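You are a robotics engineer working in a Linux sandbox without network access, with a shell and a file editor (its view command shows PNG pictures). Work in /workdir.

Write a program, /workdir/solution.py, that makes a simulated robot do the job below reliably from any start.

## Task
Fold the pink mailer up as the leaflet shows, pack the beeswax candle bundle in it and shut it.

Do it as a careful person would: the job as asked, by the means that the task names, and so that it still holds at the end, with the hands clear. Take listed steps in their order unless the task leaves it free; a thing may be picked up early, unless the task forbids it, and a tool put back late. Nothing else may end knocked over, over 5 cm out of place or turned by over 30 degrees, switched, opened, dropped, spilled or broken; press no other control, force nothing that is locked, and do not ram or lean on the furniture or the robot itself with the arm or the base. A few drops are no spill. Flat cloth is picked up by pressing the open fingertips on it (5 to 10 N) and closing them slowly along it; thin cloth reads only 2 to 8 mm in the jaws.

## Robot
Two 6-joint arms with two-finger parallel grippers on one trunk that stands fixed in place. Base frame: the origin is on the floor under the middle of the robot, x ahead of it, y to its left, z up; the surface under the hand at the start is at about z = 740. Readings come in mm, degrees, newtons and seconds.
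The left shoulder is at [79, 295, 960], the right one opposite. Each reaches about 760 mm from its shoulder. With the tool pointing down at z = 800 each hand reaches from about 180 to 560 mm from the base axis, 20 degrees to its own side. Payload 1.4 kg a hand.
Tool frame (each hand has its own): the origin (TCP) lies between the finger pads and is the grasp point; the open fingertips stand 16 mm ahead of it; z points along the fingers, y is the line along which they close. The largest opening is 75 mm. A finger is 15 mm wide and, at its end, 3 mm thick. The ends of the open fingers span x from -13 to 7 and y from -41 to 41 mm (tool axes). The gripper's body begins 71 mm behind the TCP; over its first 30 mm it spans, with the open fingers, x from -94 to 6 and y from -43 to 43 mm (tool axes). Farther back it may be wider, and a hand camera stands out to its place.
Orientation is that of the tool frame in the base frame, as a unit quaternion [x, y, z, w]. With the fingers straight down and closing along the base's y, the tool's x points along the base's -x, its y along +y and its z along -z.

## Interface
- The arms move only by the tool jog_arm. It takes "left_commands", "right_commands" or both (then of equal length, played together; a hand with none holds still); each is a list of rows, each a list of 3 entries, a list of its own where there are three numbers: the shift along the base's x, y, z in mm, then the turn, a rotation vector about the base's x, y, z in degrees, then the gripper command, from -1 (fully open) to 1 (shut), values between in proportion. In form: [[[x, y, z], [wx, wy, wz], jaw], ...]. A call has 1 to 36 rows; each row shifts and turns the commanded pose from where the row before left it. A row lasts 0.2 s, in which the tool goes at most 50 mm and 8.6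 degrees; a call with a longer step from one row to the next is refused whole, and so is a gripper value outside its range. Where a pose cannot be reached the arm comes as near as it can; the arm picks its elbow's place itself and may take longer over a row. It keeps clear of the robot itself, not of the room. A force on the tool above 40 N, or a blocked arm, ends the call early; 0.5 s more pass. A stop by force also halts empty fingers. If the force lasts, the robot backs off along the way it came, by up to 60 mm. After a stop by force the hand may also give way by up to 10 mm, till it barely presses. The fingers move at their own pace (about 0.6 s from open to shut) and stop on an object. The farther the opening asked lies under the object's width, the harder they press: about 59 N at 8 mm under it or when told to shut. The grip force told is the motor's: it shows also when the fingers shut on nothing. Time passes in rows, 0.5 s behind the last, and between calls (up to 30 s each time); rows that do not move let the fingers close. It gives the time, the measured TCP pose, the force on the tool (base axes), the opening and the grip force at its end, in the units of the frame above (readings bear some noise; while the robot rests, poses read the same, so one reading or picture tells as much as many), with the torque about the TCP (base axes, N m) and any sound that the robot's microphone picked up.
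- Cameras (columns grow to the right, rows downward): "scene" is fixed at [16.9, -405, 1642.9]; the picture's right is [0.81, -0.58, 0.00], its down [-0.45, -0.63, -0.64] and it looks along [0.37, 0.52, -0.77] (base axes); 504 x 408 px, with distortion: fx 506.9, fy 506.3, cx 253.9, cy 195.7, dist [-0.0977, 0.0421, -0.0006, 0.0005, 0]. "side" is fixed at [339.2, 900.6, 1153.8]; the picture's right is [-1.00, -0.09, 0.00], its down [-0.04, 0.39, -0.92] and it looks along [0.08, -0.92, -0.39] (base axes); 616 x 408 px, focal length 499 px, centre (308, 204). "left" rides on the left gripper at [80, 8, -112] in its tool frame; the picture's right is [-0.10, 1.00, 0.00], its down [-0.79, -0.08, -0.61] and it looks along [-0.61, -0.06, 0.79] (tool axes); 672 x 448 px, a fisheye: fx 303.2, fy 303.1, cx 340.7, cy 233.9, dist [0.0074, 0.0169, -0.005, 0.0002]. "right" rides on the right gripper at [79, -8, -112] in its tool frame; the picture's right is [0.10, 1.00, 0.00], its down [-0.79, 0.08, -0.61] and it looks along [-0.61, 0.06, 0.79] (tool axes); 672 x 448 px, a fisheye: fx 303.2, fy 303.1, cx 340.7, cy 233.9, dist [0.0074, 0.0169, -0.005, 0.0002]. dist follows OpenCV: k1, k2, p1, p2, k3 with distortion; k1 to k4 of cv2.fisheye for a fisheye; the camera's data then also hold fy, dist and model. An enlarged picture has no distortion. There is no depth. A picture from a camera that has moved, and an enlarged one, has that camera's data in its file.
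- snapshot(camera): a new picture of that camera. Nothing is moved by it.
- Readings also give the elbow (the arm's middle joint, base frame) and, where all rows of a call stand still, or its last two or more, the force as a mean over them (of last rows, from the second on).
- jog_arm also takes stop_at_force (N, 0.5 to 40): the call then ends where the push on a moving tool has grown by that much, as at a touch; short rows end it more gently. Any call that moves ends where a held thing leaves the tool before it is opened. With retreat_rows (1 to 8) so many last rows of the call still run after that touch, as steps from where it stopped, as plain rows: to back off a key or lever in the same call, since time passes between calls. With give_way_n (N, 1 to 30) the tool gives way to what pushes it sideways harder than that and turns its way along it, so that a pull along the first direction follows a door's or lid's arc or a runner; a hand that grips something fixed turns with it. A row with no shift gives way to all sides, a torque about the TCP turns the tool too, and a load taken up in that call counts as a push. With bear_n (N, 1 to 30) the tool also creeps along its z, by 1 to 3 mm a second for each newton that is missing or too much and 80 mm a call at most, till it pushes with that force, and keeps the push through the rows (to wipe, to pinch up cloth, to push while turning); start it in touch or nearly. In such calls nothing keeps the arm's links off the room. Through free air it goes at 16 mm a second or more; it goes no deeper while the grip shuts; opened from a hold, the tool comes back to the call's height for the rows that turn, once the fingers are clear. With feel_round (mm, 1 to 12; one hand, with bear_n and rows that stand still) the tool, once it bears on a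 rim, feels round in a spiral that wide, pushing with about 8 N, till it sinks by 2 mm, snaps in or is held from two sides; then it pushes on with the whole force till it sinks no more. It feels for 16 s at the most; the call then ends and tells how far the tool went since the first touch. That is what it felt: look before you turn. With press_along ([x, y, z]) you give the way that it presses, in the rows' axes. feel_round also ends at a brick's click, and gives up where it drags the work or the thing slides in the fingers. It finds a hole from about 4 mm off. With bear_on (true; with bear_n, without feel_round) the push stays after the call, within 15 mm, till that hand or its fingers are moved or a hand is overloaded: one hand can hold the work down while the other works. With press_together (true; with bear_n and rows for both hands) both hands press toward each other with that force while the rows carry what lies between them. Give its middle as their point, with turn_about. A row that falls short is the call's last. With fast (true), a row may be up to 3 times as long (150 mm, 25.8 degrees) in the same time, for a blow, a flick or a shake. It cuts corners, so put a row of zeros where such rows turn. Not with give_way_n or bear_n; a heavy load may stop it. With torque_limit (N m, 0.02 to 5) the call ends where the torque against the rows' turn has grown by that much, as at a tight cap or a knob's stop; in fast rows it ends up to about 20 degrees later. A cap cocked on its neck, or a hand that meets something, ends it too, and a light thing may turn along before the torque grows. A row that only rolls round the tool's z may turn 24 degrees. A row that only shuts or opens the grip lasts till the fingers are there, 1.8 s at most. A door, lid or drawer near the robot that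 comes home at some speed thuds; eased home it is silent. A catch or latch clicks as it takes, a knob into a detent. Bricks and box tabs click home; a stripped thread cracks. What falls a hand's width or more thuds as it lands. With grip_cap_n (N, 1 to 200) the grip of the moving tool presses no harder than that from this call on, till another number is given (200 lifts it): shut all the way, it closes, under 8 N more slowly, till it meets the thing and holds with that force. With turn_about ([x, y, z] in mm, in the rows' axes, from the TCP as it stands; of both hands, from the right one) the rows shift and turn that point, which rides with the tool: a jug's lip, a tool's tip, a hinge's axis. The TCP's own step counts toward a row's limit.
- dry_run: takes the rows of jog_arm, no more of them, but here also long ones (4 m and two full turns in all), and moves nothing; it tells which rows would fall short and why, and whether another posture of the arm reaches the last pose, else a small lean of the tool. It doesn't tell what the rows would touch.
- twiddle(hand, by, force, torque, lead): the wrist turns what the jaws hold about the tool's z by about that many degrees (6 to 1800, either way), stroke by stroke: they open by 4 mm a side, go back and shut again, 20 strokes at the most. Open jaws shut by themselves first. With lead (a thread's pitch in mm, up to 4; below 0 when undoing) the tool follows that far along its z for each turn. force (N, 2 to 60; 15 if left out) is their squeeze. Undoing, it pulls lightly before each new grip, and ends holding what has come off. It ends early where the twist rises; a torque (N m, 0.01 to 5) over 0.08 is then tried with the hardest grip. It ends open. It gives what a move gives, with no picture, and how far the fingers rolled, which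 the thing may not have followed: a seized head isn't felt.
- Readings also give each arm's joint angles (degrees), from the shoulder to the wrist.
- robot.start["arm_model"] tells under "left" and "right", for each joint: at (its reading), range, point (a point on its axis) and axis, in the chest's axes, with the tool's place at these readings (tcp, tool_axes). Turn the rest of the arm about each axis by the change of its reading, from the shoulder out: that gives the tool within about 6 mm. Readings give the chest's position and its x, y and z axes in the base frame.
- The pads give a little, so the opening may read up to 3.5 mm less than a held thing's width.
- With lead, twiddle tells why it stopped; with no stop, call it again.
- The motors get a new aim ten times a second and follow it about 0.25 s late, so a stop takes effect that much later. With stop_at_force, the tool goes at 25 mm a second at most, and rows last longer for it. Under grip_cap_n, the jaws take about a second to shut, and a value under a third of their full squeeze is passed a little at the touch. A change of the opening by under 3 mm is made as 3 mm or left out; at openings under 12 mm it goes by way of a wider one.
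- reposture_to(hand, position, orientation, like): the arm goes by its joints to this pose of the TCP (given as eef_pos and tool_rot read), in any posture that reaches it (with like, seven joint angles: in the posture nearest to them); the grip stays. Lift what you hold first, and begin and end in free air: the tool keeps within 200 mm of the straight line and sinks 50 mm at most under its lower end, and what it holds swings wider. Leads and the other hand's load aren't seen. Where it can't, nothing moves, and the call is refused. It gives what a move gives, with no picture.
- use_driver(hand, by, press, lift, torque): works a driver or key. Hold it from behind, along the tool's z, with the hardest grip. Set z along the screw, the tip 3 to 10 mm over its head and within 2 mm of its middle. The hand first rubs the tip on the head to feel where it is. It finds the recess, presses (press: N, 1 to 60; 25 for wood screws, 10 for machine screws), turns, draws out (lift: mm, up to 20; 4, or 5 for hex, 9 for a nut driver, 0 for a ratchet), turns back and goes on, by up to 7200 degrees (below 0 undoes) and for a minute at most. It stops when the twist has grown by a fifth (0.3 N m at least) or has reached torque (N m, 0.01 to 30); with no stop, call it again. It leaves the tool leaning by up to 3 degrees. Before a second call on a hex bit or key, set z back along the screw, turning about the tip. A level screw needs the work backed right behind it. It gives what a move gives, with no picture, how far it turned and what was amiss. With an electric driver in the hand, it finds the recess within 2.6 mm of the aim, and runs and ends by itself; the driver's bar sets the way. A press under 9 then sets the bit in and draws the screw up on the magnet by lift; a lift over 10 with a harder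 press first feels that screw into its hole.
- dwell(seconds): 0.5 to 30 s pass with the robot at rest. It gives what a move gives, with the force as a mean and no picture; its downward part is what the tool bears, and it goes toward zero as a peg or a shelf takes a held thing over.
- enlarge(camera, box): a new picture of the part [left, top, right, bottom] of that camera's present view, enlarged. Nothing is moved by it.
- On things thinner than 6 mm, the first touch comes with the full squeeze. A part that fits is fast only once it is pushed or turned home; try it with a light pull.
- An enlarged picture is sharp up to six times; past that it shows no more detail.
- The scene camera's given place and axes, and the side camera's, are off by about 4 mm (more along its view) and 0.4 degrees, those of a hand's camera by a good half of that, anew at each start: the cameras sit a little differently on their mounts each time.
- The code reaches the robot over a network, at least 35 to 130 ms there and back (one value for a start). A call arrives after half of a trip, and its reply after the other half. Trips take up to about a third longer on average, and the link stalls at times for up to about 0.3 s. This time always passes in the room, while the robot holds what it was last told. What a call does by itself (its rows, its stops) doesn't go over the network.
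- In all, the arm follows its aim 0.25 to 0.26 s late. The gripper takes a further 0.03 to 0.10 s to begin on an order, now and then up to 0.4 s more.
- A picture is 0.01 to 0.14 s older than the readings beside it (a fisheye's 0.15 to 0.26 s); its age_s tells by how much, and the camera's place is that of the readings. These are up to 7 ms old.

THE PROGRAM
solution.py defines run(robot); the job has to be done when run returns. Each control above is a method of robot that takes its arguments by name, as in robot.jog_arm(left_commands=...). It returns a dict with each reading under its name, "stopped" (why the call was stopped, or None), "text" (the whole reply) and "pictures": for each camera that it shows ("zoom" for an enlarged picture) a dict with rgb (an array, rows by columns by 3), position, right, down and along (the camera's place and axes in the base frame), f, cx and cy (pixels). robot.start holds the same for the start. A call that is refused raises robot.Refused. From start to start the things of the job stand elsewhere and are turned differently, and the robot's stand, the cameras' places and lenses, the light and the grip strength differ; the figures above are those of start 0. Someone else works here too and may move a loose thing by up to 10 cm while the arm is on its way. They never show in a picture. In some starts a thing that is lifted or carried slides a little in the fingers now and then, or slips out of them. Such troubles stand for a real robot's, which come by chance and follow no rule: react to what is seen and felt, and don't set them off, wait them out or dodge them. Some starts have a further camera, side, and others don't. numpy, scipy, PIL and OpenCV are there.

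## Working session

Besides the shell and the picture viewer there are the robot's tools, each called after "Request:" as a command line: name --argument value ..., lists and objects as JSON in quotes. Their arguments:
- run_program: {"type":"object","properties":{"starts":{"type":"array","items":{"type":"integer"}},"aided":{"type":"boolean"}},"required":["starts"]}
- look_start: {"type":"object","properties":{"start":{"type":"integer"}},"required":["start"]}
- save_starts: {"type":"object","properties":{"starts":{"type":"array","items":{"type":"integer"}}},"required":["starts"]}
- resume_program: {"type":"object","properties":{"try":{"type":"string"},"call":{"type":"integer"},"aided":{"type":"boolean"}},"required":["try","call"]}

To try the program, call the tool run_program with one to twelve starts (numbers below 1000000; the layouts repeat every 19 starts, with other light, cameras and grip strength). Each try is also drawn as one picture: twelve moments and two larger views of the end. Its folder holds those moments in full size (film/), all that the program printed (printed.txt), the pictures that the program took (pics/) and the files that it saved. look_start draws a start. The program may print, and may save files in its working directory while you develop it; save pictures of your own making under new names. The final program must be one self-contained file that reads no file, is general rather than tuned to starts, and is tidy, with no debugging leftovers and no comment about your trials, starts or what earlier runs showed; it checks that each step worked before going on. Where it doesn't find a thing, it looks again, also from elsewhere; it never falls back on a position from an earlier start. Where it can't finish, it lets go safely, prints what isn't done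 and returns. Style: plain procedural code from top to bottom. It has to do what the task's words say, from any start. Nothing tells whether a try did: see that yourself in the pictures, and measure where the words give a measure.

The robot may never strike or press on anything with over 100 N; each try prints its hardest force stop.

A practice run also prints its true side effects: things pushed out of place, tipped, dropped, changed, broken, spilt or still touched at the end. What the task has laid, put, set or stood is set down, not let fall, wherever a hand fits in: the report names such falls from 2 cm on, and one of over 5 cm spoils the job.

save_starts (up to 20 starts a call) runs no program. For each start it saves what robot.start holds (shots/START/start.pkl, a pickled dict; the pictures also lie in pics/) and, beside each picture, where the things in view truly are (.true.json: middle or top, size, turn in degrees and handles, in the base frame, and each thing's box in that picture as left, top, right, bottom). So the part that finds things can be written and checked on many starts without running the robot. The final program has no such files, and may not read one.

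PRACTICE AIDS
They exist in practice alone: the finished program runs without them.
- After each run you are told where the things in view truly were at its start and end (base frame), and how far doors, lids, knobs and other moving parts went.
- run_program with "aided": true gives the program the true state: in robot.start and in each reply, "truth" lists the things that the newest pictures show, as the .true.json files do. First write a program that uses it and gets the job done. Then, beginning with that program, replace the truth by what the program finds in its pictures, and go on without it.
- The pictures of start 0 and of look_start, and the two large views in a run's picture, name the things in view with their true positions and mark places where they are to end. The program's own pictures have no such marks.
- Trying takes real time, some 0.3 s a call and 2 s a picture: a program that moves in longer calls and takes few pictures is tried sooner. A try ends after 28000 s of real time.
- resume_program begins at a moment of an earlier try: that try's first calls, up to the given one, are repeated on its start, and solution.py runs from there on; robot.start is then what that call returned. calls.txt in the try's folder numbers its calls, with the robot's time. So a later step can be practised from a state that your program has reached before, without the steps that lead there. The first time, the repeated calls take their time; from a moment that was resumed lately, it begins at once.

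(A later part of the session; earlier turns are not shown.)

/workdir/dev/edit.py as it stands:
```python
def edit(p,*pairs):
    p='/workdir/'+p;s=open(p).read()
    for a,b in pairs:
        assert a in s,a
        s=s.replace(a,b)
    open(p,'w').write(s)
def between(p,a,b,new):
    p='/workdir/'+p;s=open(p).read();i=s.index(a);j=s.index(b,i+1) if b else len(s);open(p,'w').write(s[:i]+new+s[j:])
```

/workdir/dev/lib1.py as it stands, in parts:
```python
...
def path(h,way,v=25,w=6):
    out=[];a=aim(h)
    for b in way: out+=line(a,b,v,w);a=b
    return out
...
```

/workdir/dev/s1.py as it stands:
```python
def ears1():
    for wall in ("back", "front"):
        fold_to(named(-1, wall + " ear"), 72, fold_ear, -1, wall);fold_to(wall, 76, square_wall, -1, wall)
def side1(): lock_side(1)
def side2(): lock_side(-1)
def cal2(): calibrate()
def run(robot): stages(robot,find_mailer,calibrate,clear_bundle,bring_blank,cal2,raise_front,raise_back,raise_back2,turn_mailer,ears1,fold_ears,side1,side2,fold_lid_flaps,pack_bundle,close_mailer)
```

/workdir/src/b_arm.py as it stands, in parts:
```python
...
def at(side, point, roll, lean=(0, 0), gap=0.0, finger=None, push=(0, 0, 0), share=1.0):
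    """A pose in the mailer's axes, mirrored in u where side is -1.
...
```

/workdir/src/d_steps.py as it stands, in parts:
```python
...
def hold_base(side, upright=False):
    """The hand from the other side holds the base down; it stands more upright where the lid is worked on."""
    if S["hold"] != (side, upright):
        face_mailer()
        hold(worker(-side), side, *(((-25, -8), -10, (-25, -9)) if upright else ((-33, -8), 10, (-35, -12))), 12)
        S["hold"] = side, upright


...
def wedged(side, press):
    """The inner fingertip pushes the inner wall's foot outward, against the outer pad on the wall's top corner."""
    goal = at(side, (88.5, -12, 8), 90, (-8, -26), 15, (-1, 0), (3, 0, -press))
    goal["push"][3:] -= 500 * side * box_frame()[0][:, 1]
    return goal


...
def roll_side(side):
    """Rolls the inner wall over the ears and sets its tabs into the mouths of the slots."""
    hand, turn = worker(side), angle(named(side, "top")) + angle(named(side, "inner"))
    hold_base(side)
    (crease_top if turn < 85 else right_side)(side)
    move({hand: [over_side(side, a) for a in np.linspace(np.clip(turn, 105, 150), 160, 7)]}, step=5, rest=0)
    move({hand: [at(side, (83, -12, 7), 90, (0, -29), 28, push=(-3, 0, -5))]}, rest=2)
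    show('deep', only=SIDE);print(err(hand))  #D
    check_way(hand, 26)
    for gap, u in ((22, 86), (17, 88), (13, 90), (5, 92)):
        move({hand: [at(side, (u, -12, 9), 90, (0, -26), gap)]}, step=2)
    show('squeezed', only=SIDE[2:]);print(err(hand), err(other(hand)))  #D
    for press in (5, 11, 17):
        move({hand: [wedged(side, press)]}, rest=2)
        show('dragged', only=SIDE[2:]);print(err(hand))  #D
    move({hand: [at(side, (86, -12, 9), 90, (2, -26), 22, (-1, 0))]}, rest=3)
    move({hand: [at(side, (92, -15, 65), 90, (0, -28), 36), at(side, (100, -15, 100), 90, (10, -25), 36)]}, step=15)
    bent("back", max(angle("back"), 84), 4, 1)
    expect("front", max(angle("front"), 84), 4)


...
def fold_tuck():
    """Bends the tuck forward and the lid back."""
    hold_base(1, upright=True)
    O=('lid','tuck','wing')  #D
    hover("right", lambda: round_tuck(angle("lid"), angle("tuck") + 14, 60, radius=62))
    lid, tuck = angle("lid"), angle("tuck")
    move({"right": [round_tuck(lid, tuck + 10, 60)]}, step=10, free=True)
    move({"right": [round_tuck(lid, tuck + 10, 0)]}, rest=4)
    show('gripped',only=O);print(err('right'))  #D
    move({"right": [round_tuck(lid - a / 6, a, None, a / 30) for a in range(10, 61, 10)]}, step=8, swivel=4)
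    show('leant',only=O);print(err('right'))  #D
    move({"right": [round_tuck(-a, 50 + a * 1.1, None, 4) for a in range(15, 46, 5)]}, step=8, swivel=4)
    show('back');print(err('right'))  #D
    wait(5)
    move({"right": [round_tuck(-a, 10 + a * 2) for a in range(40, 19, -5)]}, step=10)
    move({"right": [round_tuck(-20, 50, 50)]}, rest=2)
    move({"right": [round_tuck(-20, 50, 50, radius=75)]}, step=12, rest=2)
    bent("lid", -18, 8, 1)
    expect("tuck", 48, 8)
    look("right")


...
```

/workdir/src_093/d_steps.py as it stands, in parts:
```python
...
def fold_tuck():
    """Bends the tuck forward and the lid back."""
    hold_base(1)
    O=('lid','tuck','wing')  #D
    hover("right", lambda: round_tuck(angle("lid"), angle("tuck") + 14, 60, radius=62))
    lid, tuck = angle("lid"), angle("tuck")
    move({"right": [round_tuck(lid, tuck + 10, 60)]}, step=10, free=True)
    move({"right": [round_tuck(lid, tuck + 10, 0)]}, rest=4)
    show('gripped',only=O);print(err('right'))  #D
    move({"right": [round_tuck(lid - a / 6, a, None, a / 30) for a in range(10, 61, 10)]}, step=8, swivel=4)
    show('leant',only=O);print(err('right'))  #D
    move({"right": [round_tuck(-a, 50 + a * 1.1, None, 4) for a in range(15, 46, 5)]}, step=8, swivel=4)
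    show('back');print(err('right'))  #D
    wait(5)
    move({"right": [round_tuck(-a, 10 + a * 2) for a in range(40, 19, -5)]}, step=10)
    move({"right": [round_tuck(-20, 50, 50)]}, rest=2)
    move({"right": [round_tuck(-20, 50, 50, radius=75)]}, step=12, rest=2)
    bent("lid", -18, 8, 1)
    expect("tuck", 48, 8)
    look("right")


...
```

```bash
cd /workdir && python3 - <<'E'
import sys;sys.path.insert(0,'dev')
from edit import *
edit('src/d_steps.py',('goal = at(side, (88.5, -12, 8), 90, (-8, -26), 15, (-1, 0), (3, 0, -press))','goal = at(side, (88.5, -14, 8), 90, (-6, -23), 13, (-1, 0), (3, 0, -press))'),
 ('-= 500 * side','-= 450 * side'),('for press in (5, 11, 17):','for press in (5, 9, 13):'))
E
./mk.sh s1.py; ./mockall.sh '.' 0 2 9 14
```

```text
mock ok 797
raise_back: l joint 3 J4[ 10 -90 100]
raise_back2: l lid 0 tip[10 54 43]@[27 61 55]; l right wing 0 tip[10 36 39]@[ 89 68 126]; l back 0 tip[10 50 43]@[30 62 52]; l left wing 6 tip[10 18 24]@[-94 77 128]
ears1: l left front ear 0 tip[-120 -76  13]@[-141 -64  21]; l left back ear 0 tip[-122  68  15]@[-127  61  27]
fold_ears: r front 0 tip[ 86 -70 38]@[ 92 -68 50]; r right wing 0 tip[111 72 95]@[116 65 107]
side1: r right wing 0 tip[ 96 -10 50]@[125 41 137]; r right back ear 5 tip[ 86 -12  9]@[97 1 41]; r right front ear 0 tip[ 83 -12 11]@[97 -6 27]; hands 33 [368 33 742][362 -95 749]
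side2: l lid 6 tip[-95 -14  9]@[-58 47 103]; l left front ear 0 tip[-83 -12 11]@[-97 -6 27]; l left back ear 4 tip[-86 -12  9]@[-97  1 37]; l left wing 5 tip[-96 -10 50]@[-125  48 140]; hands 32 [364 83 747][368 -33 742]
fold_lid_flaps: l lid 2 tip[-58 44 100]@[-86 52 114]; l left wing 0 tip[-111  64 100]@[-126  56 125]; r lid 0 tip[ 55 113 139]@[ 83 54 156]; r tuck 0 tip[ 55 49 182]@[ 58 52 196]; r right wing 0 tip[113 50 100]@[117 42 112]; r right inner 7 tip[33 -8 3]@[82 -1 57]; hands 7 [368 25 742][475 -55 891]
pack_bundle: hands 44 [368 25 742][432 -63 955]; r front 4 tip[ 0 7 11]@[ 25 -55 56]
close_mailer: l left wing 3 tip[-74 60 30]@[-89 57 55]; l back 0 tip[-74 64 30]@[-85 57 48]; l left back ear 0 tip[-74 60 30]@[-92 55 35]; l left outer 0 tip[-74 60 30]@[-95 55 37]; l left top 1 tip[-74 60 30]@[-89 53 55]; l left inner 1 tip[-74 60 30]@[-88 53 52]; hands 38 [436 74 770][344 39 800]
0 raise_back: l joint 3 J4[ 10 -90 100]
0 raise_back2: l lid 0 tip[10 54 43]@[27 61 55]; l right wing 0 tip[10 36 39]@[101 67 97]; l back 0 tip[10 50 43]@[30 62 52]; l left wing 6 tip[10 18 24]@[-94 77 128]
0 ears1: l left front ear 0 tip[-120 -76  13]@[-141 -64  21]; l left back ear 0 tip[-122  68  15]@[-127  61  27]
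0 fold_ears: r front 0 tip[ 86 -70 38]@[ 92 -68 50]; r right wing 0 tip[110 87 93]@[120 77 110]
0 side1: r right wing 7 tip[100 -10 49]@[131 50 137]; r right back ear 5 tip[ 86 -12  9]@[97 1 41]; r right front ear 0 tip[ 83 -12 11]@[97 -6 27]; hands 33 [368 33 742][362 -95 749]
0 side2: l lid 6 tip[-95 -14  9]@[-58 47 103]; l left front ear 0 tip[-83 -12 11]@[-97 -6 27]; l left back ear 4 tip[-86 -12  9]@[-97  1 37]; l left wing 5 tip[-96 -10 50]@[-125  48 140]; hands 32 [364 83 747][368 -33 742]
0 fold_lid_flaps: l lid 2 tip[-58 44 100]@[-86 52 114]; l left wing 0 tip[-111  64 100]@[-126  56 125]; r lid 0 tip[ 55 113 139]@[ 83 54 156]; r tuck 0 tip[ 55 49 181]@[ 58 52 196]; r right wing 0 tip[111 64 100]@[126 56 125]; r right inner 7 tip[33 -8 2]@[82 -1 56]; hands 7 [368 25 742][475 -55 891]
0 pack_bundle: hands 44 [368 25 742][432 -63 955]; r front 4 tip[-0 7 11]@[ 25 -55 56]
0 close_mailer: l left wing 3 tip[-74 60 30]@[-89 57 55]; l back 0 tip[-74 64 30]@[-85 57 48]; l left back ear 0 tip[-74 60 30]@[-92 55 35]; l left outer 0 tip[-74 60 30]@[-95 55 37]; l left top 1 tip[-74 60 30]@[-89 53 55]; l left inner 1 tip[-74 60 30]@[-88 53 52]; hands 38 [436 74 770][344 39 800]
2 raise_back: l joint 3 J4[ 10 -90 100]
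2 raise_back2: l lid 0 tip[10 54 43]@[27 61 55]; l right wing 0 tip[10 36 39]@[101 67 97]; l back 0 tip[10 50 43]@[29 62 52]; l left wing 6 tip[10 18 24]@[-94 77 128]
2 ears1: l left front ear 0 tip[-120 -76  13]@[-141 -64  21]; l left back ear 0 tip[-122  68  15]@[-127  61  27]
2 fold_ears: r front 0 tip[ 86 -70 38]@[ 92 -68 50]; r right wing 0 tip[110 87 93]@[120 77 110]
2 side1: r right wing 7 tip[100 -10 49]@[131 50 137]; r right back ear 5 tip[ 86 -12  9]@[97 1 41]; r right front ear 0 tip[ 83 -12 11]@[97 -6 27]; hands 33 [368 33 742][362 -95 749]
2 side2: l lid 6 tip[-95 -14  9]@[-58 47 103]; l left front ear 0 tip[-83 -12 11]@[-97 -6 27]; l left back ear 4 tip[-86 -12  9]@[-97  1 37]; l left wing 5 tip[-96 -10 50]@[-125  48 140]; hands 32 [364 83 747][368 -33 742]
2 fold_lid_flaps: l lid 2 tip[-58 44 100]@[-86 52 114]; l left wing 0 tip[-111  64 100]@[-126  56 125]; r lid 0 tip[ 55 113 139]@[ 83 54 156]; r tuck 0 tip[ 55 49 181]@[ 58 52 196]; r right wing 0 tip[111 64 100]@[126 56 125]; r right inner 7 tip[33 -8 2]@[82 -1 56]; hands 7 [368 25 742][475 -55 891]
2 pack_bundle: hands 44 [368 25 742][432 -63 955]; r front 4 tip[-0 7 11]@[ 25 -55 56]
2 close_mailer: l left wing 3 tip[-74 60 30]@[-89 57 55]; l back 0 tip[-74 64 30]@[-85 57 48]; l left back ear 0 tip[-74 60 30]@[-92 55 35]; l left outer 0 tip[-74 60 30]@[-95 55 37]; l left top 1 tip[-74 60 30]@[-89 53 55]; l left inner 1 tip[-74 60 30]@[-88 53 53]; hands 38 [436 74 770][344 39 800]
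9 raise_back: l joint 3 J4[ 10 -90 100]
9 raise_back2: l lid 0 tip[10 54 43]@[27 61 55]; l right wing 0 tip[10 36 39]@[101 67 97]; l back 0 tip[10 50 43]@[29 62 52]; l left wing 6 tip[10 18 24]@[-94 77 128]
9 ears1: l left front ear 0 tip[-120 -76  13]@[-141 -64  21]; l left back ear 0 tip[-122  68  15]@[-127  61  27]
9 fold_ears: r front 0 tip[ 86 -70 38]@[ 92 -68 50]; r right wing 0 tip[110 87 93]@[120 77 110]
9 side1: r right wing 7 tip[100 -10 49]@[131 50 137]; r right back ear 5 tip[ 86 -12  9]@[97 1 41]; r right front ear 0 tip[ 83 -12 11]@[97 -6 27]; hands 33 [368 33 742][362 -95 749]
9 side2: l lid 6 tip[-95 -14  9]@[-58 47 103]; l left front ear 0 tip[-83 -12 11]@[-97 -6 27]; l left back ear 4 tip[-86 -12  9]@[-97  1 37]; l left wing 5 tip[-96 -10 50]@[-125  48 140]; hands 32 [364 83 747][368 -33 742]
9 fold_lid_flaps: l lid 2 tip[-58 44 100]@[-86 52 114]; l left wing 0 tip[-111  64 100]@[-126  56 125]; r lid 0 tip[ 55 113 139]@[ 83 54 156]; r tuck 0 tip[ 55 49 181]@[ 58 52 196]; r right wing 0 tip[111 64 100]@[126 56 125]; r right inner 7 tip[33 -8 3]@[82 -1 57]; hands 7 [368 25 742][475 -55 891]
9 pack_bundle: hands 44 [368 25 742][432 -63 955]; r front 4 tip[-0 7 11]@[ 25 -55 56]
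9 close_mailer: l left wing 3 tip[-74 60 30]@[-89 57 55]; l back 0 tip[-74 63 30]@[-85 57 48]; l left back ear 0 tip[-74 60 30]@[-92 55 35]; l left outer 0 tip[-74 60 30]@[-95 55 37]; l left top 1 tip[-74 60 30]@[-89 53 55]; l left inner 1 tip[-74 60 30]@[-88 53 53]; hands 38 [436 74 770][344 39 800]
14 raise_back: l joint 6 J4[ 10 59 233]
14 raise_back2: l joint 6 J4[ 10 59 233]; l lid 0 tip[10 54 43]@[27 61 55]; l right wing 0 tip[10 36 39]@[101 67 97]; l back 0 tip[10 50 43]@[29 62 52]; l left wing 6 tip[10 18 24]@[-94 77 128]
14 turn_mailer: l joint 6 J4[ 25 -37 192]
14 ears1: l left front ear 0 tip[-120 -76  13]@[-141 -64  21]; l left back ear 0 tip[-122  68  15]@[-127  61  27]
14 fold_ears: r front 0 tip[ 86 -70 38]@[ 92 -68 50]; r right wing 0 tip[110 87 93]@[120 77 110]
14 side1: r right wing 7 tip[100 -10 49]@[131 50 137]; r right back ear 5 tip[ 86 -12  9]@[97 1 41]; r right front ear 0 tip[ 83 -12 11]@[97 -6 27]; hands 33 [370 33 742][364 -95 749]
14 side2: l lid 6 tip[-95 -14  9]@[-58 47 103]; l left front ear 0 tip[-83 -12 11]@[-97 -6 27]; l left back ear 4 tip[-86 -12  9]@[-97  1 37]; l left wing 5 tip[-96 -10 50]@[-125  48 140]; hands 32 [366 83 747][370 -33 742]
14 fold_lid_flaps: l lid 2 tip[-58 44 100]@[-86 52 114]; l left wing 0 tip[-111  64 100]@[-126  56 125]; r lid 0 tip[ 55 113 139]@[ 83 54 156]; r tuck 0 tip[ 55 49 181]@[ 58 52 196]; r right wing 0 tip[111 64 100]@[126 56 125]; r right inner 7 tip[33 -8 3]@[82 -1 57]; hands 7 [370 25 742][477 -55 891]
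14 pack_bundle: hands 44 [370 25 742][434 -63 955]; r front 4 tip[-0 7 11]@[ 25 -55 56]
14 close_mailer: l left wing 3 tip[-74 60 30]@[-89 57 55]; l back 0 tip[-74 63 30]@[-85 57 48]; l left back ear 0 tip[-74 60 30]@[-92 55 35]; l left outer 0 tip[-74 60 30]@[-95 55 37]; l left top 1 tip[-74 60 30]@[-89 53 55]; l left inner 1 tip[-74 60 30]@[-88 53 53]; hands 38 [438 74 770][346 39 800]
```

```bash
cd /workdir && python3 - <<'E'
import sys;sys.path.insert(0,'dev')
from edit import *
edit('src/d_steps.py',('''    hold_base(1, upright=True)
    O=('lid','tuck','wing')''','''    hold_base(1)
    O=('lid','tuck','wing')'''))
E
./mk.sh s1.py | grep -E 'mock|fold_lid|pack_' | cut -c1-500
```

```text
mock ok 812
fold_lid_flaps: l lid 2 tip[-58 44 100]@[-86 52 114]; l left wing 0 tip[-111  64 100]@[-126  56 125]; l left inner 7 tip[-33 -8  2]@[-82 -1 56]; r lid 0 tip[ 55 113 139]@[ 83 54 156]; r tuck 0 tip[ 55 49 182]@[ 58 52 196]; r right wing 0 tip[113 50 100]@[117 42 112]; r right inner 7 tip[33 -8 3]@[82 -1 57]; hands 44 [368 25 742][420 -58 840]
pack_bundle: l left inner 7 tip[-33 -8  2]@[-82 -1 56]; r front 4 tip[ 0 7 11]@[ 25 -55 56]
```

Request:
run_program --starts '[0,1,2,3,4,6,7,9,13,14,15,17]' --aided true

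```text
start 0: the program ran to its end; ended at 1704 s after 890 calls; force stops 2, the hardest at 40 N; side effects: none; picture: runs/095_start0/film.png
truly, at the start (base frame, mm): pink mailer middle [445.0, 175.0, 741.0], turned -23.0 degrees; beeswax candle bundle middle [310.0, -59.0, 757.0], turned -157.0 degrees; pink mailer inside top [447.0, 179.0, 743.0], turned -23.0 degrees; pink mailer left outer wall middle [333.0, 223.0, 741.0], turned to -0.0 degrees (shut 90.0, open 0.0); pink mailer left wall top middle [307.0, 234.0, 741.0], turned to 0.0 degrees (shut 90.0, open 0.0); pink mailer left inner wall middle [281.0, 245.0, 741.0], turned to 0.0 degrees (shut 90.0, open 0.0); pink mailer left back ear middle [369.0, 292.0, 741.0], turned to 0.0 degrees (shut 90.0, open 0.0); pink mailer left front ear middle [308.0, 149.0, 741.0], turned to -0.0 degrees (shut 90.0, open 0.0); pink mailer back wall middle [476.0, 248.0, 741.0], turned to -0.0 degrees (shut 90.0, open 0.0); pink mailer front wall middle [414.0, 102.0, 741.0], turned to 0.0 degrees (shut 90.0, open 0.0); pink mailer left lid wing middle [413.0, 361.0, 741.0], turned to 0.0 degrees (shut 90.0, open 0.0); pink mailer lid middle [507.0, 320.0, 741.0], turned to -0.0 degrees (shut 90.0, open 0.0); pink mailer right outer wall middle [557.0, 127.0, 741.0], turned to -0.0 degrees (shut 90.0, open 0.0); pink mailer right back ear middle [582.0, 202.0, 741.0], turned to 0.0 degrees (shut 90.0, open 0.0); pink mailer right front ear middle [521.0, 58.0, 741.0], turned to -0.0 degrees (shut 90.0, open 0.0); pink mailer tuck flap middle [536.0, 388.0, 741.0], turned to -0.0 degrees (shut 90.0, open 0.0)
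truly, at the end (base frame, mm): pink mailer middle [382.0, -11.0, 741.0], turned -87.0 degrees; beeswax candle bundle middle [384.0, -17.0, 760.0], turned -89.0 degrees; pink mailer inside top [386.0, -11.0, 743.0], turned -87.0 degrees; pink mailer right wall top middle [386.0, -104.0, 793.0], turned to 85.7 degrees (shut 90.0, open 0.0); pink mailer right front ear middle [355.0, -105.0, 766.0], turned to 89.5 degrees (shut 90.0, open 0.0); pink mailer right outer wall middle [386.0, -107.0, 767.0], turned to 89.5 degrees (shut 90.0, open 0.0); pink mailer right inner wall middle [386.0, -101.0, 768.0], turned to 94.6 degrees (shut 90.0, open 0.0); pink mailer right lid wing middle [386.0, -96.0, 772.0], turned to 87.6 degrees (shut 90.0, open 0.0); pink mailer right back ear middle [416.0, -102.0, 765.0], turned to 89.5 degrees (shut 90.0, open 0.0); pink mailer left wall top middle [378.0, 81.0, 793.0], turned to 85.8 degrees (shut 90.0, open 0.0); pink mailer left front ear middle [347.0, 80.0, 766.0], turned to 89.5 degrees (shut 90.0, open 0.0); pink mailer left outer wall middle [378.0, 85.0, 767.0], turned to 89.4 degrees (shut 90.0, open 0.0); pink mailer left inner wall middle [378.0, 78.0, 768.0], turned to 93.4 degrees (shut 90.0, open 0.0); pink mailer left lid wing middle [378.0, 74.0, 772.0], turned to 88.7 degrees (shut 90.0, open 0.0); pink mailer lid middle [383.0, -11.0, 790.0], turned to 91.4 degrees (shut 90.0, open 0.0); pink mailer front wall middle [328.0, -14.0, 767.0], turned to 89.4 degrees (shut 90.0, open 0.0)
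truly, parts that move: pink mailer left outer wall turns from 90 (shut) to 0 (open) degrees: -0 at the start, -0.3 to 90.5 on the way, 89.4 at the end; pink mailer left wall top turns from 90 (shut) to 0 (open) degrees: 0 at the start, -0.1 to 107.3 on the way, 85.8 at the end; pink mailer left inner wall turns from 90 (shut) to 0 (open) degrees: 0 at the start, -0.1 to 112.2 on the way, 93.4 at the end; pink mailer left back ear turns from 90 (shut) to 0 (open) degrees: 0 at the start, -21.2 to 141.3 on the way, 89.5 at the end; pink mailer left front ear turns from 90 (shut) to 0 (open) degrees: -0 at the start, -28.2 to 149.9 on the way, 89.5 at the end; pink mailer back wall turns from 90 (shut) to 0 (open) degrees: -0 at the start, -0.1 to 145.6 on the way, 91.1 at the end; pink mailer front wall turns from 90 (shut) to 0 (open) degrees: 0 at the start, 0 to 148.5 on the way, 89.4 at the end; pink mailer left lid wing turns from 90 (shut) to 0 (open) degrees: 0 at the start, 0 to 148.7 on the way, 88.7 at the end

start 1: the program ran to its end; ended at 1325 s after 719 calls; force stops 0; side effects: none; picture: runs/095_start1/film.png
truly, at the start (base frame, mm): pink mailer middle [233.0, 217.0, 741.0], turned -117.0 degrees; beeswax candle bundle middle [247.0, -105.0, 757.0], turned -52.0 degrees; pink mailer inside top [236.0, 215.0, 743.0], turned -117.0 degrees; pink mailer left wall top middle [302.0, 351.0, 741.0], turned to 0.0 degrees (shut 90.0, open 0.0); pink mailer right back ear middle [249.0, 78.0, 741.0], turned to 0.0 degrees (shut 90.0, open 0.0); pink mailer left outer wall middle [288.0, 325.0, 741.0], turned to -0.0 degrees (shut 90.0, open 0.0); pink mailer left inner wall middle [315.0, 376.0, 741.0], turned to 0.0 degrees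 (shut 90.0, open 0.0); pink mailer left front ear middle [216.0, 356.0, 741.0], turned to -0.0 degrees (shut 90.0, open 0.0); pink mailer right lid wing middle [327.0, 53.0, 741.0], turned to 0.0 degrees (shut 90.0, open 0.0); pink mailer right outer wall middle [177.0, 109.0, 741.0], turned to -0.0 degrees (shut 90.0, open 0.0); pink mailer right wall top middle [164.0, 83.0, 741.0], turned to 0.0 degrees (shut 90.0, open 0.0); pink mailer left back ear middle [355.0, 284.0, 741.0], turned to 0.0 degrees (shut 90.0, open 0.0); pink mailer right inner wall middle [151.0, 58.0, 741.0], turned to 0.0 degrees (shut 90.0, open 0.0); pink mailer back wall middle [304.0, 181.0, 741.0], turned to -0.0 degrees (shut 90.0, open 0.0); pink mailer lid middle [373.0, 145.0, 741.0], turned to -0.0 degrees (shut 90.0, open 0.0); pink mailer front wall middle [162.0, 253.0, 741.0], turned to 0.0 degrees (shut 90.0, open 0.0)
truly, at the end (base frame, mm): pink mailer middle [419.0, -23.0, 741.0], turned -105.0 degrees; beeswax candle bundle middle [419.0, -26.0, 760.0], turned 77.0 degrees; pink mailer right lid wing middle [395.0, -104.0, 809.0], turned to 89.8 degrees (shut 90.0, open 0.0); pink mailer right wall top middle [394.0, -113.0, 793.0], turned to 82.4 degrees (shut 90.0, open 0.0); pink mailer right outer wall middle [393.0, -116.0, 767.0], turned to 89.5 degrees (shut 90.0, open 0.0); pink mailer right front ear middle [365.0, -105.0, 765.0], turned to 89.5 degrees (shut 90.0, open 0.0); pink mailer right inner wall middle [395.0, -109.0, 768.0], turned to 96.8 degrees (shut 90.0, open 0.0); pink mailer right back ear middle [423.0, -120.0, 765.0], turned to 89.5 degrees (shut 90.0, open 0.0); pink mailer tuck flap middle [366.0, -9.0, 851.0], turned to 42.6 degrees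 (shut 90.0, open 0.0); pink mailer lid middle [429.0, -26.0, 823.0], turned to 52.9 degrees (shut 90.0, open 0.0); pink mailer left front ear middle [414.0, 74.0, 765.0], turned to 89.5 degrees (shut 90.0, open 0.0); pink mailer left lid wing middle [440.0, 60.0, 809.0], turned to 87.5 degrees (shut 90.0, open 0.0); pink mailer left wall top middle [443.0, 66.0, 793.0], turned to 87.1 degrees (shut 90.0, open 0.0); pink mailer front wall middle [367.0, -9.0, 767.0], turned to 90.9 degrees (shut 90.0, open 0.0); leaflet middle [642.0, 217.0, 873.0], turned -95.0 degrees; pink mailer back wall middle [470.0, -37.0, 767.0], turned to 91.3 degrees (shut 90.0, open 0.0)
truly, parts that move: pink mailer left wall top turns from 90 (shut) to 0 (open) degrees: 0 at the start, -0.5 to 104.9 on the way, 87.1 at the end; pink mailer right back ear turns from 90 (shut) to 0 (open) degrees: 0 at the start, -25.3 to 147.8 on the way, 89.5 at the end; pink mailer left outer wall turns from 90 (shut) to 0 (open) degrees: -0 at the start, -0.1 to 90.5 on the way, 89.5 at the end; pink mailer left inner wall turns from 90 (shut) to 0 (open) degrees: 0 at the start, -0.8 to 98.8 on the way, 92.1 at the end; pink mailer left front ear turns from 90 (shut) to 0 (open) degrees: -0 at the start, -27.1 to 151.7 on the way, 89.5 at the end; pink mailer right lid wing turns from 90 (shut) to 0 (open) degrees: 0 at the start, 0 to 152.8 on the way, 89.8 at the end; pink mailer right outer wall turns from 90 (shut) to 0 (open) degrees: -0 at the start, -0 to 90.5 on the way, 89.5 at the end; pink mailer right wall top turns from 90 (shut) to 0 (open) degrees: 0 at the start, -0.1 to 91 on the way, 82.4 at the end

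start 2: the program ran to its end; ended at 1676 s after 934 calls; force stops 2, the hardest at 40 N; side effects: none; picture: runs/095_start2/film.png
truly, at the start (base frame, mm): pink mailer middle [309.0, 56.0, 741.0], turned -139.0 degrees; beeswax candle bundle middle [300.0, -224.0, 757.0], turned 7.0 degrees; pink mailer inside top [311.0, 53.0, 743.0], turned -139.0 degrees; pink mailer right lid wing middle [335.0, -131.0, 741.0], turned to 0.0 degrees (shut 90.0, open 0.0); pink mailer front wall middle [257.0, 116.0, 741.0], turned to 0.0 degrees (shut 90.0, open 0.0); pink mailer left outer wall middle [400.0, 136.0, 741.0], turned to -0.0 degrees (shut 90.0, open 0.0); pink mailer back wall middle [361.0, -4.0, 741.0], turned to -0.0 degrees (shut 90.0, open 0.0); pink mailer left front ear middle [345.0, 191.0, 741.0], turned to -0.0 degrees (shut 90.0, open 0.0); pink mailer left wall top middle [422.0, 155.0, 741.0], turned to 0.0 degrees (shut 90.0, open 0.0); pink mailer tuck flap middle [460.0, -119.0, 741.0], turned to -0.0 degrees (shut 90.0, open 0.0); pink mailer left back ear middle [447.0, 73.0, 741.0], turned to 0.0 degrees (shut 90.0, open 0.0); pink mailer right back ear middle [272.0, -79.0, 741.0], turned to 0.0 degrees (shut 90.0, open 0.0); pink mailer lid middle [412.0, -63.0, 741.0], turned to -0.0 degrees (shut 90.0, open 0.0); pink mailer right outer wall middle [217.0, -24.0, 741.0], turned to -0.0 degrees (shut 90.0, open 0.0); pink mailer left inner wall middle [444.0, 173.0, 741.0], turned to 0.0 degrees (shut 90.0, open 0.0); pink mailer right front ear middle [170.0, 39.0, 741.0], turned to -0.0 degrees (shut 90.0, open 0.0)
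truly, at the end (base frame, mm): pink mailer middle [396.0, 7.0, 741.0], turned -91.0 degrees; beeswax candle bundle middle [402.0, -7.0, 760.0], turned 93.0 degrees; pink mailer inside top [400.0, 7.0, 743.0], turned -91.0 degrees; pink mailer right lid wing middle [401.0, -78.0, 824.0], turned to 87.6 degrees (shut 90.0, open 0.0); pink mailer right wall top middle [395.0, -86.0, 793.0], turned to 84.1 degrees (shut 90.0, open 0.0); pink mailer right front ear middle [364.0, -85.0, 766.0], turned to 89.5 degrees (shut 90.0, open 0.0); pink mailer right outer wall middle [395.0, -89.0, 767.0], turned to 89.5 degrees (shut 90.0, open 0.0); pink mailer right inner wall middle [395.0, -82.0, 768.0], turned to 95.1 degrees (shut 90.0, open 0.0); pink mailer right back ear middle [425.0, -86.0, 765.0], turned to 89.5 degrees (shut 90.0, open 0.0); pink mailer left lid wing middle [402.0, 93.0, 824.0], turned to 87.0 degrees (shut 90.0, open 0.0); pink mailer left wall top middle [397.0, 100.0, 793.0], turned to 85.5 degrees (shut 90.0, open 0.0); pink mailer left front ear middle [366.0, 100.0, 766.0], turned to 89.5 degrees (shut 90.0, open 0.0); pink mailer left outer wall middle [397.0, 103.0, 767.0], turned to 89.5 degrees (shut 90.0, open 0.0); pink mailer tuck flap middle [363.0, 7.0, 870.0], turned to 67.1 degrees (shut 90.0, open 0.0); pink mailer left inner wall middle [397.0, 96.0, 768.0], turned to 93.6 degrees (shut 90.0, open 0.0); pink mailer left back ear middle [427.0, 99.0, 765.0], turned to 89.5 degrees (shut 90.0, open 0.0)
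truly, parts that move: pink mailer right lid wing turns from 90 (shut) to 0 (open) degrees: 0 at the start, -4.8 to 149 on the way, 87.6 at the end; pink mailer front wall turns from 90 (shut) to 0 (open) degrees: 0 at the start, 0 to 147.7 on the way, 89.7 at the end; pink mailer left outer wall turns from 90 (shut) to 0 (open) degrees: -0 at the start, -0 to 90.5 on the way, 89.5 at the end; pink mailer back wall turns from 90 (shut) to 0 (open) degrees: -0 at the start, -0.2 to 147.2 on the way, 91.2 at the end; pink mailer left front ear turns from 90 (shut) to 0 (open) degrees: -0 at the start, -27.1 to 149.9 on the way, 89.5 at the end; pink mailer left wall top turns from 90 (shut) to 0 (open) degrees: 0 at the start, 0 to 105.1 on the way, 85.5 at the end; pink mailer tuck flap turns from 90 (shut) to 0 (open) degrees: -0 at the start, -48.8 to 119.7 on the way, 67.1 at the end; pink mailer left back ear turns from 90 (shut) to 0 (open) degrees: 0 at the start, -25.2 to 145.6 on the way, 89.5 at the end

start 3: the program crashed; ended at 812 s after 495 calls; force stops 2, the hardest at 40 N; side effects: none; picture: runs/095_start3/film.png
truly, at the start (base frame, mm): pink mailer middle [312.0, 102.0, 741.0], turned -91.0 degrees; beeswax candle bundle middle [433.0, -139.0, 757.0], turned 147.0 degrees; pink mailer inside top [316.0, 102.0, 743.0], turned -91.0 degrees; pink mailer left outer wall middle [313.0, 224.0, 741.0], turned to -0.0 degrees (shut 90.0, open 0.0); pink mailer left front ear middle [235.0, 219.0, 741.0], turned to -0.0 degrees (shut 90.0, open 0.0); pink mailer left wall top middle [313.0, 253.0, 741.0], turned to 0.0 degrees (shut 90.0, open 0.0); pink mailer front wall middle [232.0, 103.0, 741.0], turned to 0.0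 degrees (shut 90.0, open 0.0); pink mailer left inner wall middle [314.0, 281.0, 741.0], turned to 0.0 degrees (shut 90.0, open 0.0); pink mailer left back ear middle [391.0, 217.0, 741.0], turned to 0.0 degrees (shut 90.0, open 0.0); pink mailer back wall middle [391.0, 101.0, 741.0], turned to -0.0 degrees (shut 90.0, open 0.0); pink mailer left lid wing middle [471.0, 203.0, 741.0], turned to 0.0 degrees (shut 90.0, open 0.0); pink mailer right front ear middle [232.0, -13.0, 741.0], turned to -0.0 degrees (shut 90.0, open 0.0); pink mailer right outer wall middle [310.0, -19.0, 741.0], turned to -0.0 degrees (shut 90.0, open 0.0); pink mailer lid middle [469.0, 100.0, 741.0], turned to -0.0 degrees (shut 90.0, open 0.0); pink mailer right back ear middle [388.0, -15.0, 741.0], turned to 0.0 degrees (shut 90.0, open 0.0); pink mailer right wall top middle [310.0, -48.0, 741.0], turned to 0.0 degrees (shut 90.0, open 0.0)
truly, at the end (base frame, mm): pink mailer middle [294.0, 129.0, 742.0], turned 2.0 degrees; beeswax candle bundle middle [391.0, -355.0, 757.0], turned 179.0 degrees; pink mailer inside top [294.0, 133.0, 743.0], turned 2.0 degrees; pink mailer tuck flap middle [285.0, 361.0, 742.0], turned to 0.0 degrees (shut 90.0, open 0.0); pink mailer lid middle [288.0, 286.0, 742.0], turned to 0.3 degrees (shut 90.0, open 0.0); pink mailer right lid wing middle [391.0, 291.0, 742.0], turned to 0.5 degrees (shut 90.0, open 0.0); pink mailer left lid wing middle [185.0, 284.0, 742.0], turned to 0.2 degrees (shut 90.0, open 0.0); pink mailer back wall middle [291.0, 209.0, 741.0], turned to 0.3 degrees (shut 90.0, open 0.0); pink mailer right back ear middle [406.0, 212.0, 748.0], turned to 15.2 degrees (shut 90.0, open 0.0); pink mailer left back ear middle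 [175.0, 203.0, 742.0], turned to 0.7 degrees (shut 90.0, open 0.0); pink mailer right outer wall middle [415.0, 134.0, 742.0], turned to 0.5 degrees (shut 90.0, open 0.0); pink mailer left outer wall middle [172.0, 125.0, 741.0], turned to -1.1 degrees (shut 90.0, open 0.0); pink mailer right wall top middle [444.0, 135.0, 742.0], turned to 0.2 degrees (shut 90.0, open 0.0); pink mailer front wall middle [296.0, 74.0, 767.0], turned to 87.0 degrees (shut 90.0, open 0.0); pink mailer left wall top middle [144.0, 123.0, 741.0], turned to 0.0 degrees (shut 90.0, open 0.0); pink mailer right inner wall middle [472.0, 136.0, 743.0], turned to 0.0 degrees (shut 90.0, open 0.0)
truly, parts that move: pink mailer left outer wall turns from 90 (shut) to 0 (open) degrees: -0 at the start, -1.9 to 1.1 on the way, -1.1 at the end; pink mailer left front ear turns from 90 (shut) to 0 (open) degrees: -0 at the start, -24.6 to 1.4 on the way, -10.9 at the end; pink mailer left wall top turns from 90 (shut) to 0 (open) degrees: 0 at the start, 0 to 0.3 on the way, 0 at the end; pink mailer front wall turns from 90 (shut) to 0 (open) degrees: 0 at the start, 0 to 146.9 on the way, 87 at the end; pink mailer left inner wall turns from 90 (shut) to 0 (open) degrees: 0 at the start, 0 to 0.2 on the way, 0.1 at the end; pink mailer left back ear turns from 90 (shut) to 0 (open) degrees: 0 at the start, 0 to 1.2 on the way, 0.7 at the end; pink mailer back wall turns from 90 (shut) to 0 (open) degrees: -0 at the start, -0.1 to 2.2 on the way, 0.3 at the end; pink mailer left lid wing turns from 90 (shut) to 0 (open) degrees: 0 at the start, 0 to 0.3 on the way, 0.2 at the end
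 74, swing_back)
    ~~~~~~~^^^^^^^^^^^^^^^^^^^^^^^^
  File "solution.py", line 1611, in fold_to
    ensure("folding the " + name, lambda tries: angle(name) >= least - max(tries - 1, 0), deed, *args, folds=[name])
    ~~~~~~^^^^^^^^^^^^^^^^^^^^^^^^^^^^^^^^^^^^^^^^^^^^^^^^^^^^^^^^^^^^^^^^^^^^^^^^^^^^^^^^^^^^^^^^^^^^^^^^^^^^^^^^^^
  File "solution.py", line 1602, in ensure
    deed(*args)
    ~~~~^^^^^^^
  File "solution.py", line 1163, in swing_back
    fold_to("tuck", 26, pinch_up, "left", flap)
    ~~~~~~~^^^^^^^^^^^^^^^^^^^^^^^^^^^^^^^^^^^^
  File "solution.py", line 1611, in fold_to
    ensure("folding the " + name, lambda tries: angle(name) >= least - max(tries - 1, 0), deed, *args, folds=[name])
    ~~~~~~^^^^^^^^^^^^^^^^^^^^^^^^^^^^^^^^^^^^^^^^^^^^^^^^^^^^^^^^^^^^^^^^^^^^^^^^^^^^^^^^^^^^^^^^^^^^^^^^^^^^^^^^^^
  File "solution.py", line 1602, in ensure
    deed(*args)
    ~~~~^^^^^^^
  File "solution.py", line 949, in pinch_up
    hover(hand, lambda: pinch_pose(flap, 0, wide, 70))
    ~~~~~^^^^^^^^^^^^^^^^^^^^^^^^^^^^^^^^^^^^^^^^^^^^^
  File "solution.py", line 829, in hover
    if look(hand) < 12:
       ~~~~^^^^^^
  File "solution.py", line 762, in look
    return follow(take_picture(hand))
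  File "solution.py", line 751, in follow
    if not see(picture):
           ~~~^^^^^^^^^
  File "solution.py", line 1797, in see
    ok=_see(pic);S['nsee']=S.get('nsee',0)+1
  File "solution.py", line 701, in see
    cov, votes, panels = settle(picture, prior)
                         ~~~~~~^^^^^^^^^^^^^^^^
  File "solution.py", line 689, in settle
    scan_fold(picture, name, prior[BELIEF["slot"][name]][0])
    ~~~~~~~~~^^^^^^^^^^^^^^^^^^^^^^^^^^^^^^^^^^^^^^^^^^^^^^^
  File "solution.py", line 665, in scan_fold
    value(name)[:] = tries[np.argmax(scores)]
                           ~~~~~~~~~^^^^^^^^
    return _wrapfunc(a, 'argmax', axis=axis, out=out, **kwds)
    return _wrapit(obj, method, *args, **kwds)
    result = getattr(arr, method)(*args, **kwds)
ValueError: attempt to get argmax of an empty sequence

start 4: the program ran to its end; ended at 1330 s after 709 calls; force stops 0; side effects: none; picture: runs/095_start4/film.png
truly, at the start (base frame, mm): pink mailer middle [276.0, 292.0, 741.0], turned -75.0 degrees; beeswax candle bundle middle [375.0, -53.0, 757.0], turned -25.0 degrees; pink mailer inside top [280.0, 293.0, 743.0], turned -75.0 degrees; pink mailer right inner wall middle [321.0, 119.0, 741.0], turned to 0.0 degrees (shut 90.0, open 0.0); pink mailer right wall top middle [314.0, 147.0, 741.0], turned to 0.0 degrees (shut 90.0, open 0.0); pink mailer right front ear middle [230.0, 160.0, 741.0], turned to -0.0 degrees (shut 90.0, open 0.0); pink mailer right outer wall middle [307.0, 174.0, 741.0], turned to -0.0 degrees (shut 90.0, open 0.0); pink mailer right back ear middle [381.0, 200.0, 741.0], turned to 0.0 degrees (shut 90.0, open 0.0); pink mailer front wall middle [199.0, 272.0, 741.0], turned to 0.0 degrees (shut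 90.0, open 0.0); pink mailer back wall middle [353.0, 312.0, 741.0], turned to -0.0 degrees (shut 90.0, open 0.0); pink mailer left outer wall middle [245.0, 410.0, 741.0], turned to -0.0 degrees (shut 90.0, open 0.0); pink mailer left front ear middle [171.0, 384.0, 741.0], turned to -0.0 degrees (shut 90.0, open 0.0); pink mailer left back ear middle [322.0, 424.0, 741.0], turned to 0.0 degrees (shut 90.0, open 0.0); pink mailer left wall top middle [238.0, 437.0, 741.0], turned to 0.0 degrees (shut 90.0, open 0.0); pink mailer lid middle [428.0, 332.0, 741.0], turned to -0.0 degrees (shut 90.0, open 0.0); pink mailer left inner wall middle [231.0, 465.0, 741.0], turned to 0.0 degrees (shut 90.0, open 0.0)
truly, at the end (base frame, mm): pink mailer middle [408.0, 4.0, 741.0], turned -92.0 degrees; beeswax candle bundle middle [409.0, -2.0, 760.0], turned 90.0 degrees; pink mailer inside top [412.0, 4.0, 743.0], turned -92.0 degrees; pink mailer right wall top middle [405.0, -88.0, 793.0], turned to 84.9 degrees (shut 90.0, open 0.0); pink mailer right front ear middle [374.0, -87.0, 766.0], turned to 89.5 degrees (shut 90.0, open 0.0); pink mailer right outer wall middle [405.0, -92.0, 767.0], turned to 89.5 degrees (shut 90.0, open 0.0); pink mailer right inner wall middle [405.0, -84.0, 768.0], turned to 94.2 degrees (shut 90.0, open 0.0); pink mailer right lid wing middle [405.0, -80.0, 772.0], turned to 88.8 degrees (shut 90.0, open 0.0); pink mailer right back ear middle [435.0, -89.0, 765.0], turned to 89.5 degrees (shut 90.0, open 0.0); pink mailer left wall top middle [411.0, 97.0, 793.0], turned to 85.3 degrees (shut 90.0, open 0.0); pink mailer left front ear middle [380.0, 98.0, 766.0], turned to 89.5 degrees (shut 90.0, open 0.0); pink mailer left outer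 wall middle [411.0, 100.0, 767.0], turned to 89.5 degrees (shut 90.0, open 0.0); pink mailer left inner wall middle [411.0, 93.0, 768.0], turned to 93.8 degrees (shut 90.0, open 0.0); pink mailer left lid wing middle [411.0, 89.0, 772.0], turned to 88.8 degrees (shut 90.0, open 0.0); pink mailer left back ear middle [441.0, 96.0, 765.0], turned to 89.5 degrees (shut 90.0, open 0.0); pink mailer lid middle [408.0, 4.0, 790.0], turned to 91.5 degrees (shut 90.0, open 0.0)
truly, parts that move: pink mailer right inner wall turns from 90 (shut) to 0 (open) degrees: 0 at the start, -0.1 to 100.4 on the way, 94.2 at the end; pink mailer right wall top turns from 90 (shut) to 0 (open) degrees: 0 at the start, -0.1 to 97.4 on the way, 84.9 at the end; pink mailer right front ear turns from 90 (shut) to 0 (open) degrees: -0 at the start, -26.1 to 149.1 on the way, 89.5 at the end; pink mailer right outer wall turns from 90 (shut) to 0 (open) degrees: -0 at the start, -0 to 90.5 on the way, 89.5 at the end; pink mailer right back ear turns from 90 (shut) to 0 (open) degrees: 0 at the start, -17.8 to 146.8 on the way, 89.5 at the end; pink mailer front wall turns from 90 (shut) to 0 (open) degrees: 0 at the start, 0 to 147.3 on the way, 89.4 at the end; pink mailer back wall turns from 90 (shut) to 0 (open) degrees: -0 at the start, -0.1 to 144.2 on the way, 91 at the end; pink mailer left outer wall turns from 90 (shut) to 0 (open) degrees: -0 at the start, -0 to 90.5 on the way, 89.5 at the end

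start 6: the program ran to its end; ended at 1840 s after 1082 calls; force stops 0; side effects: none; picture: runs/095_start6/film.png
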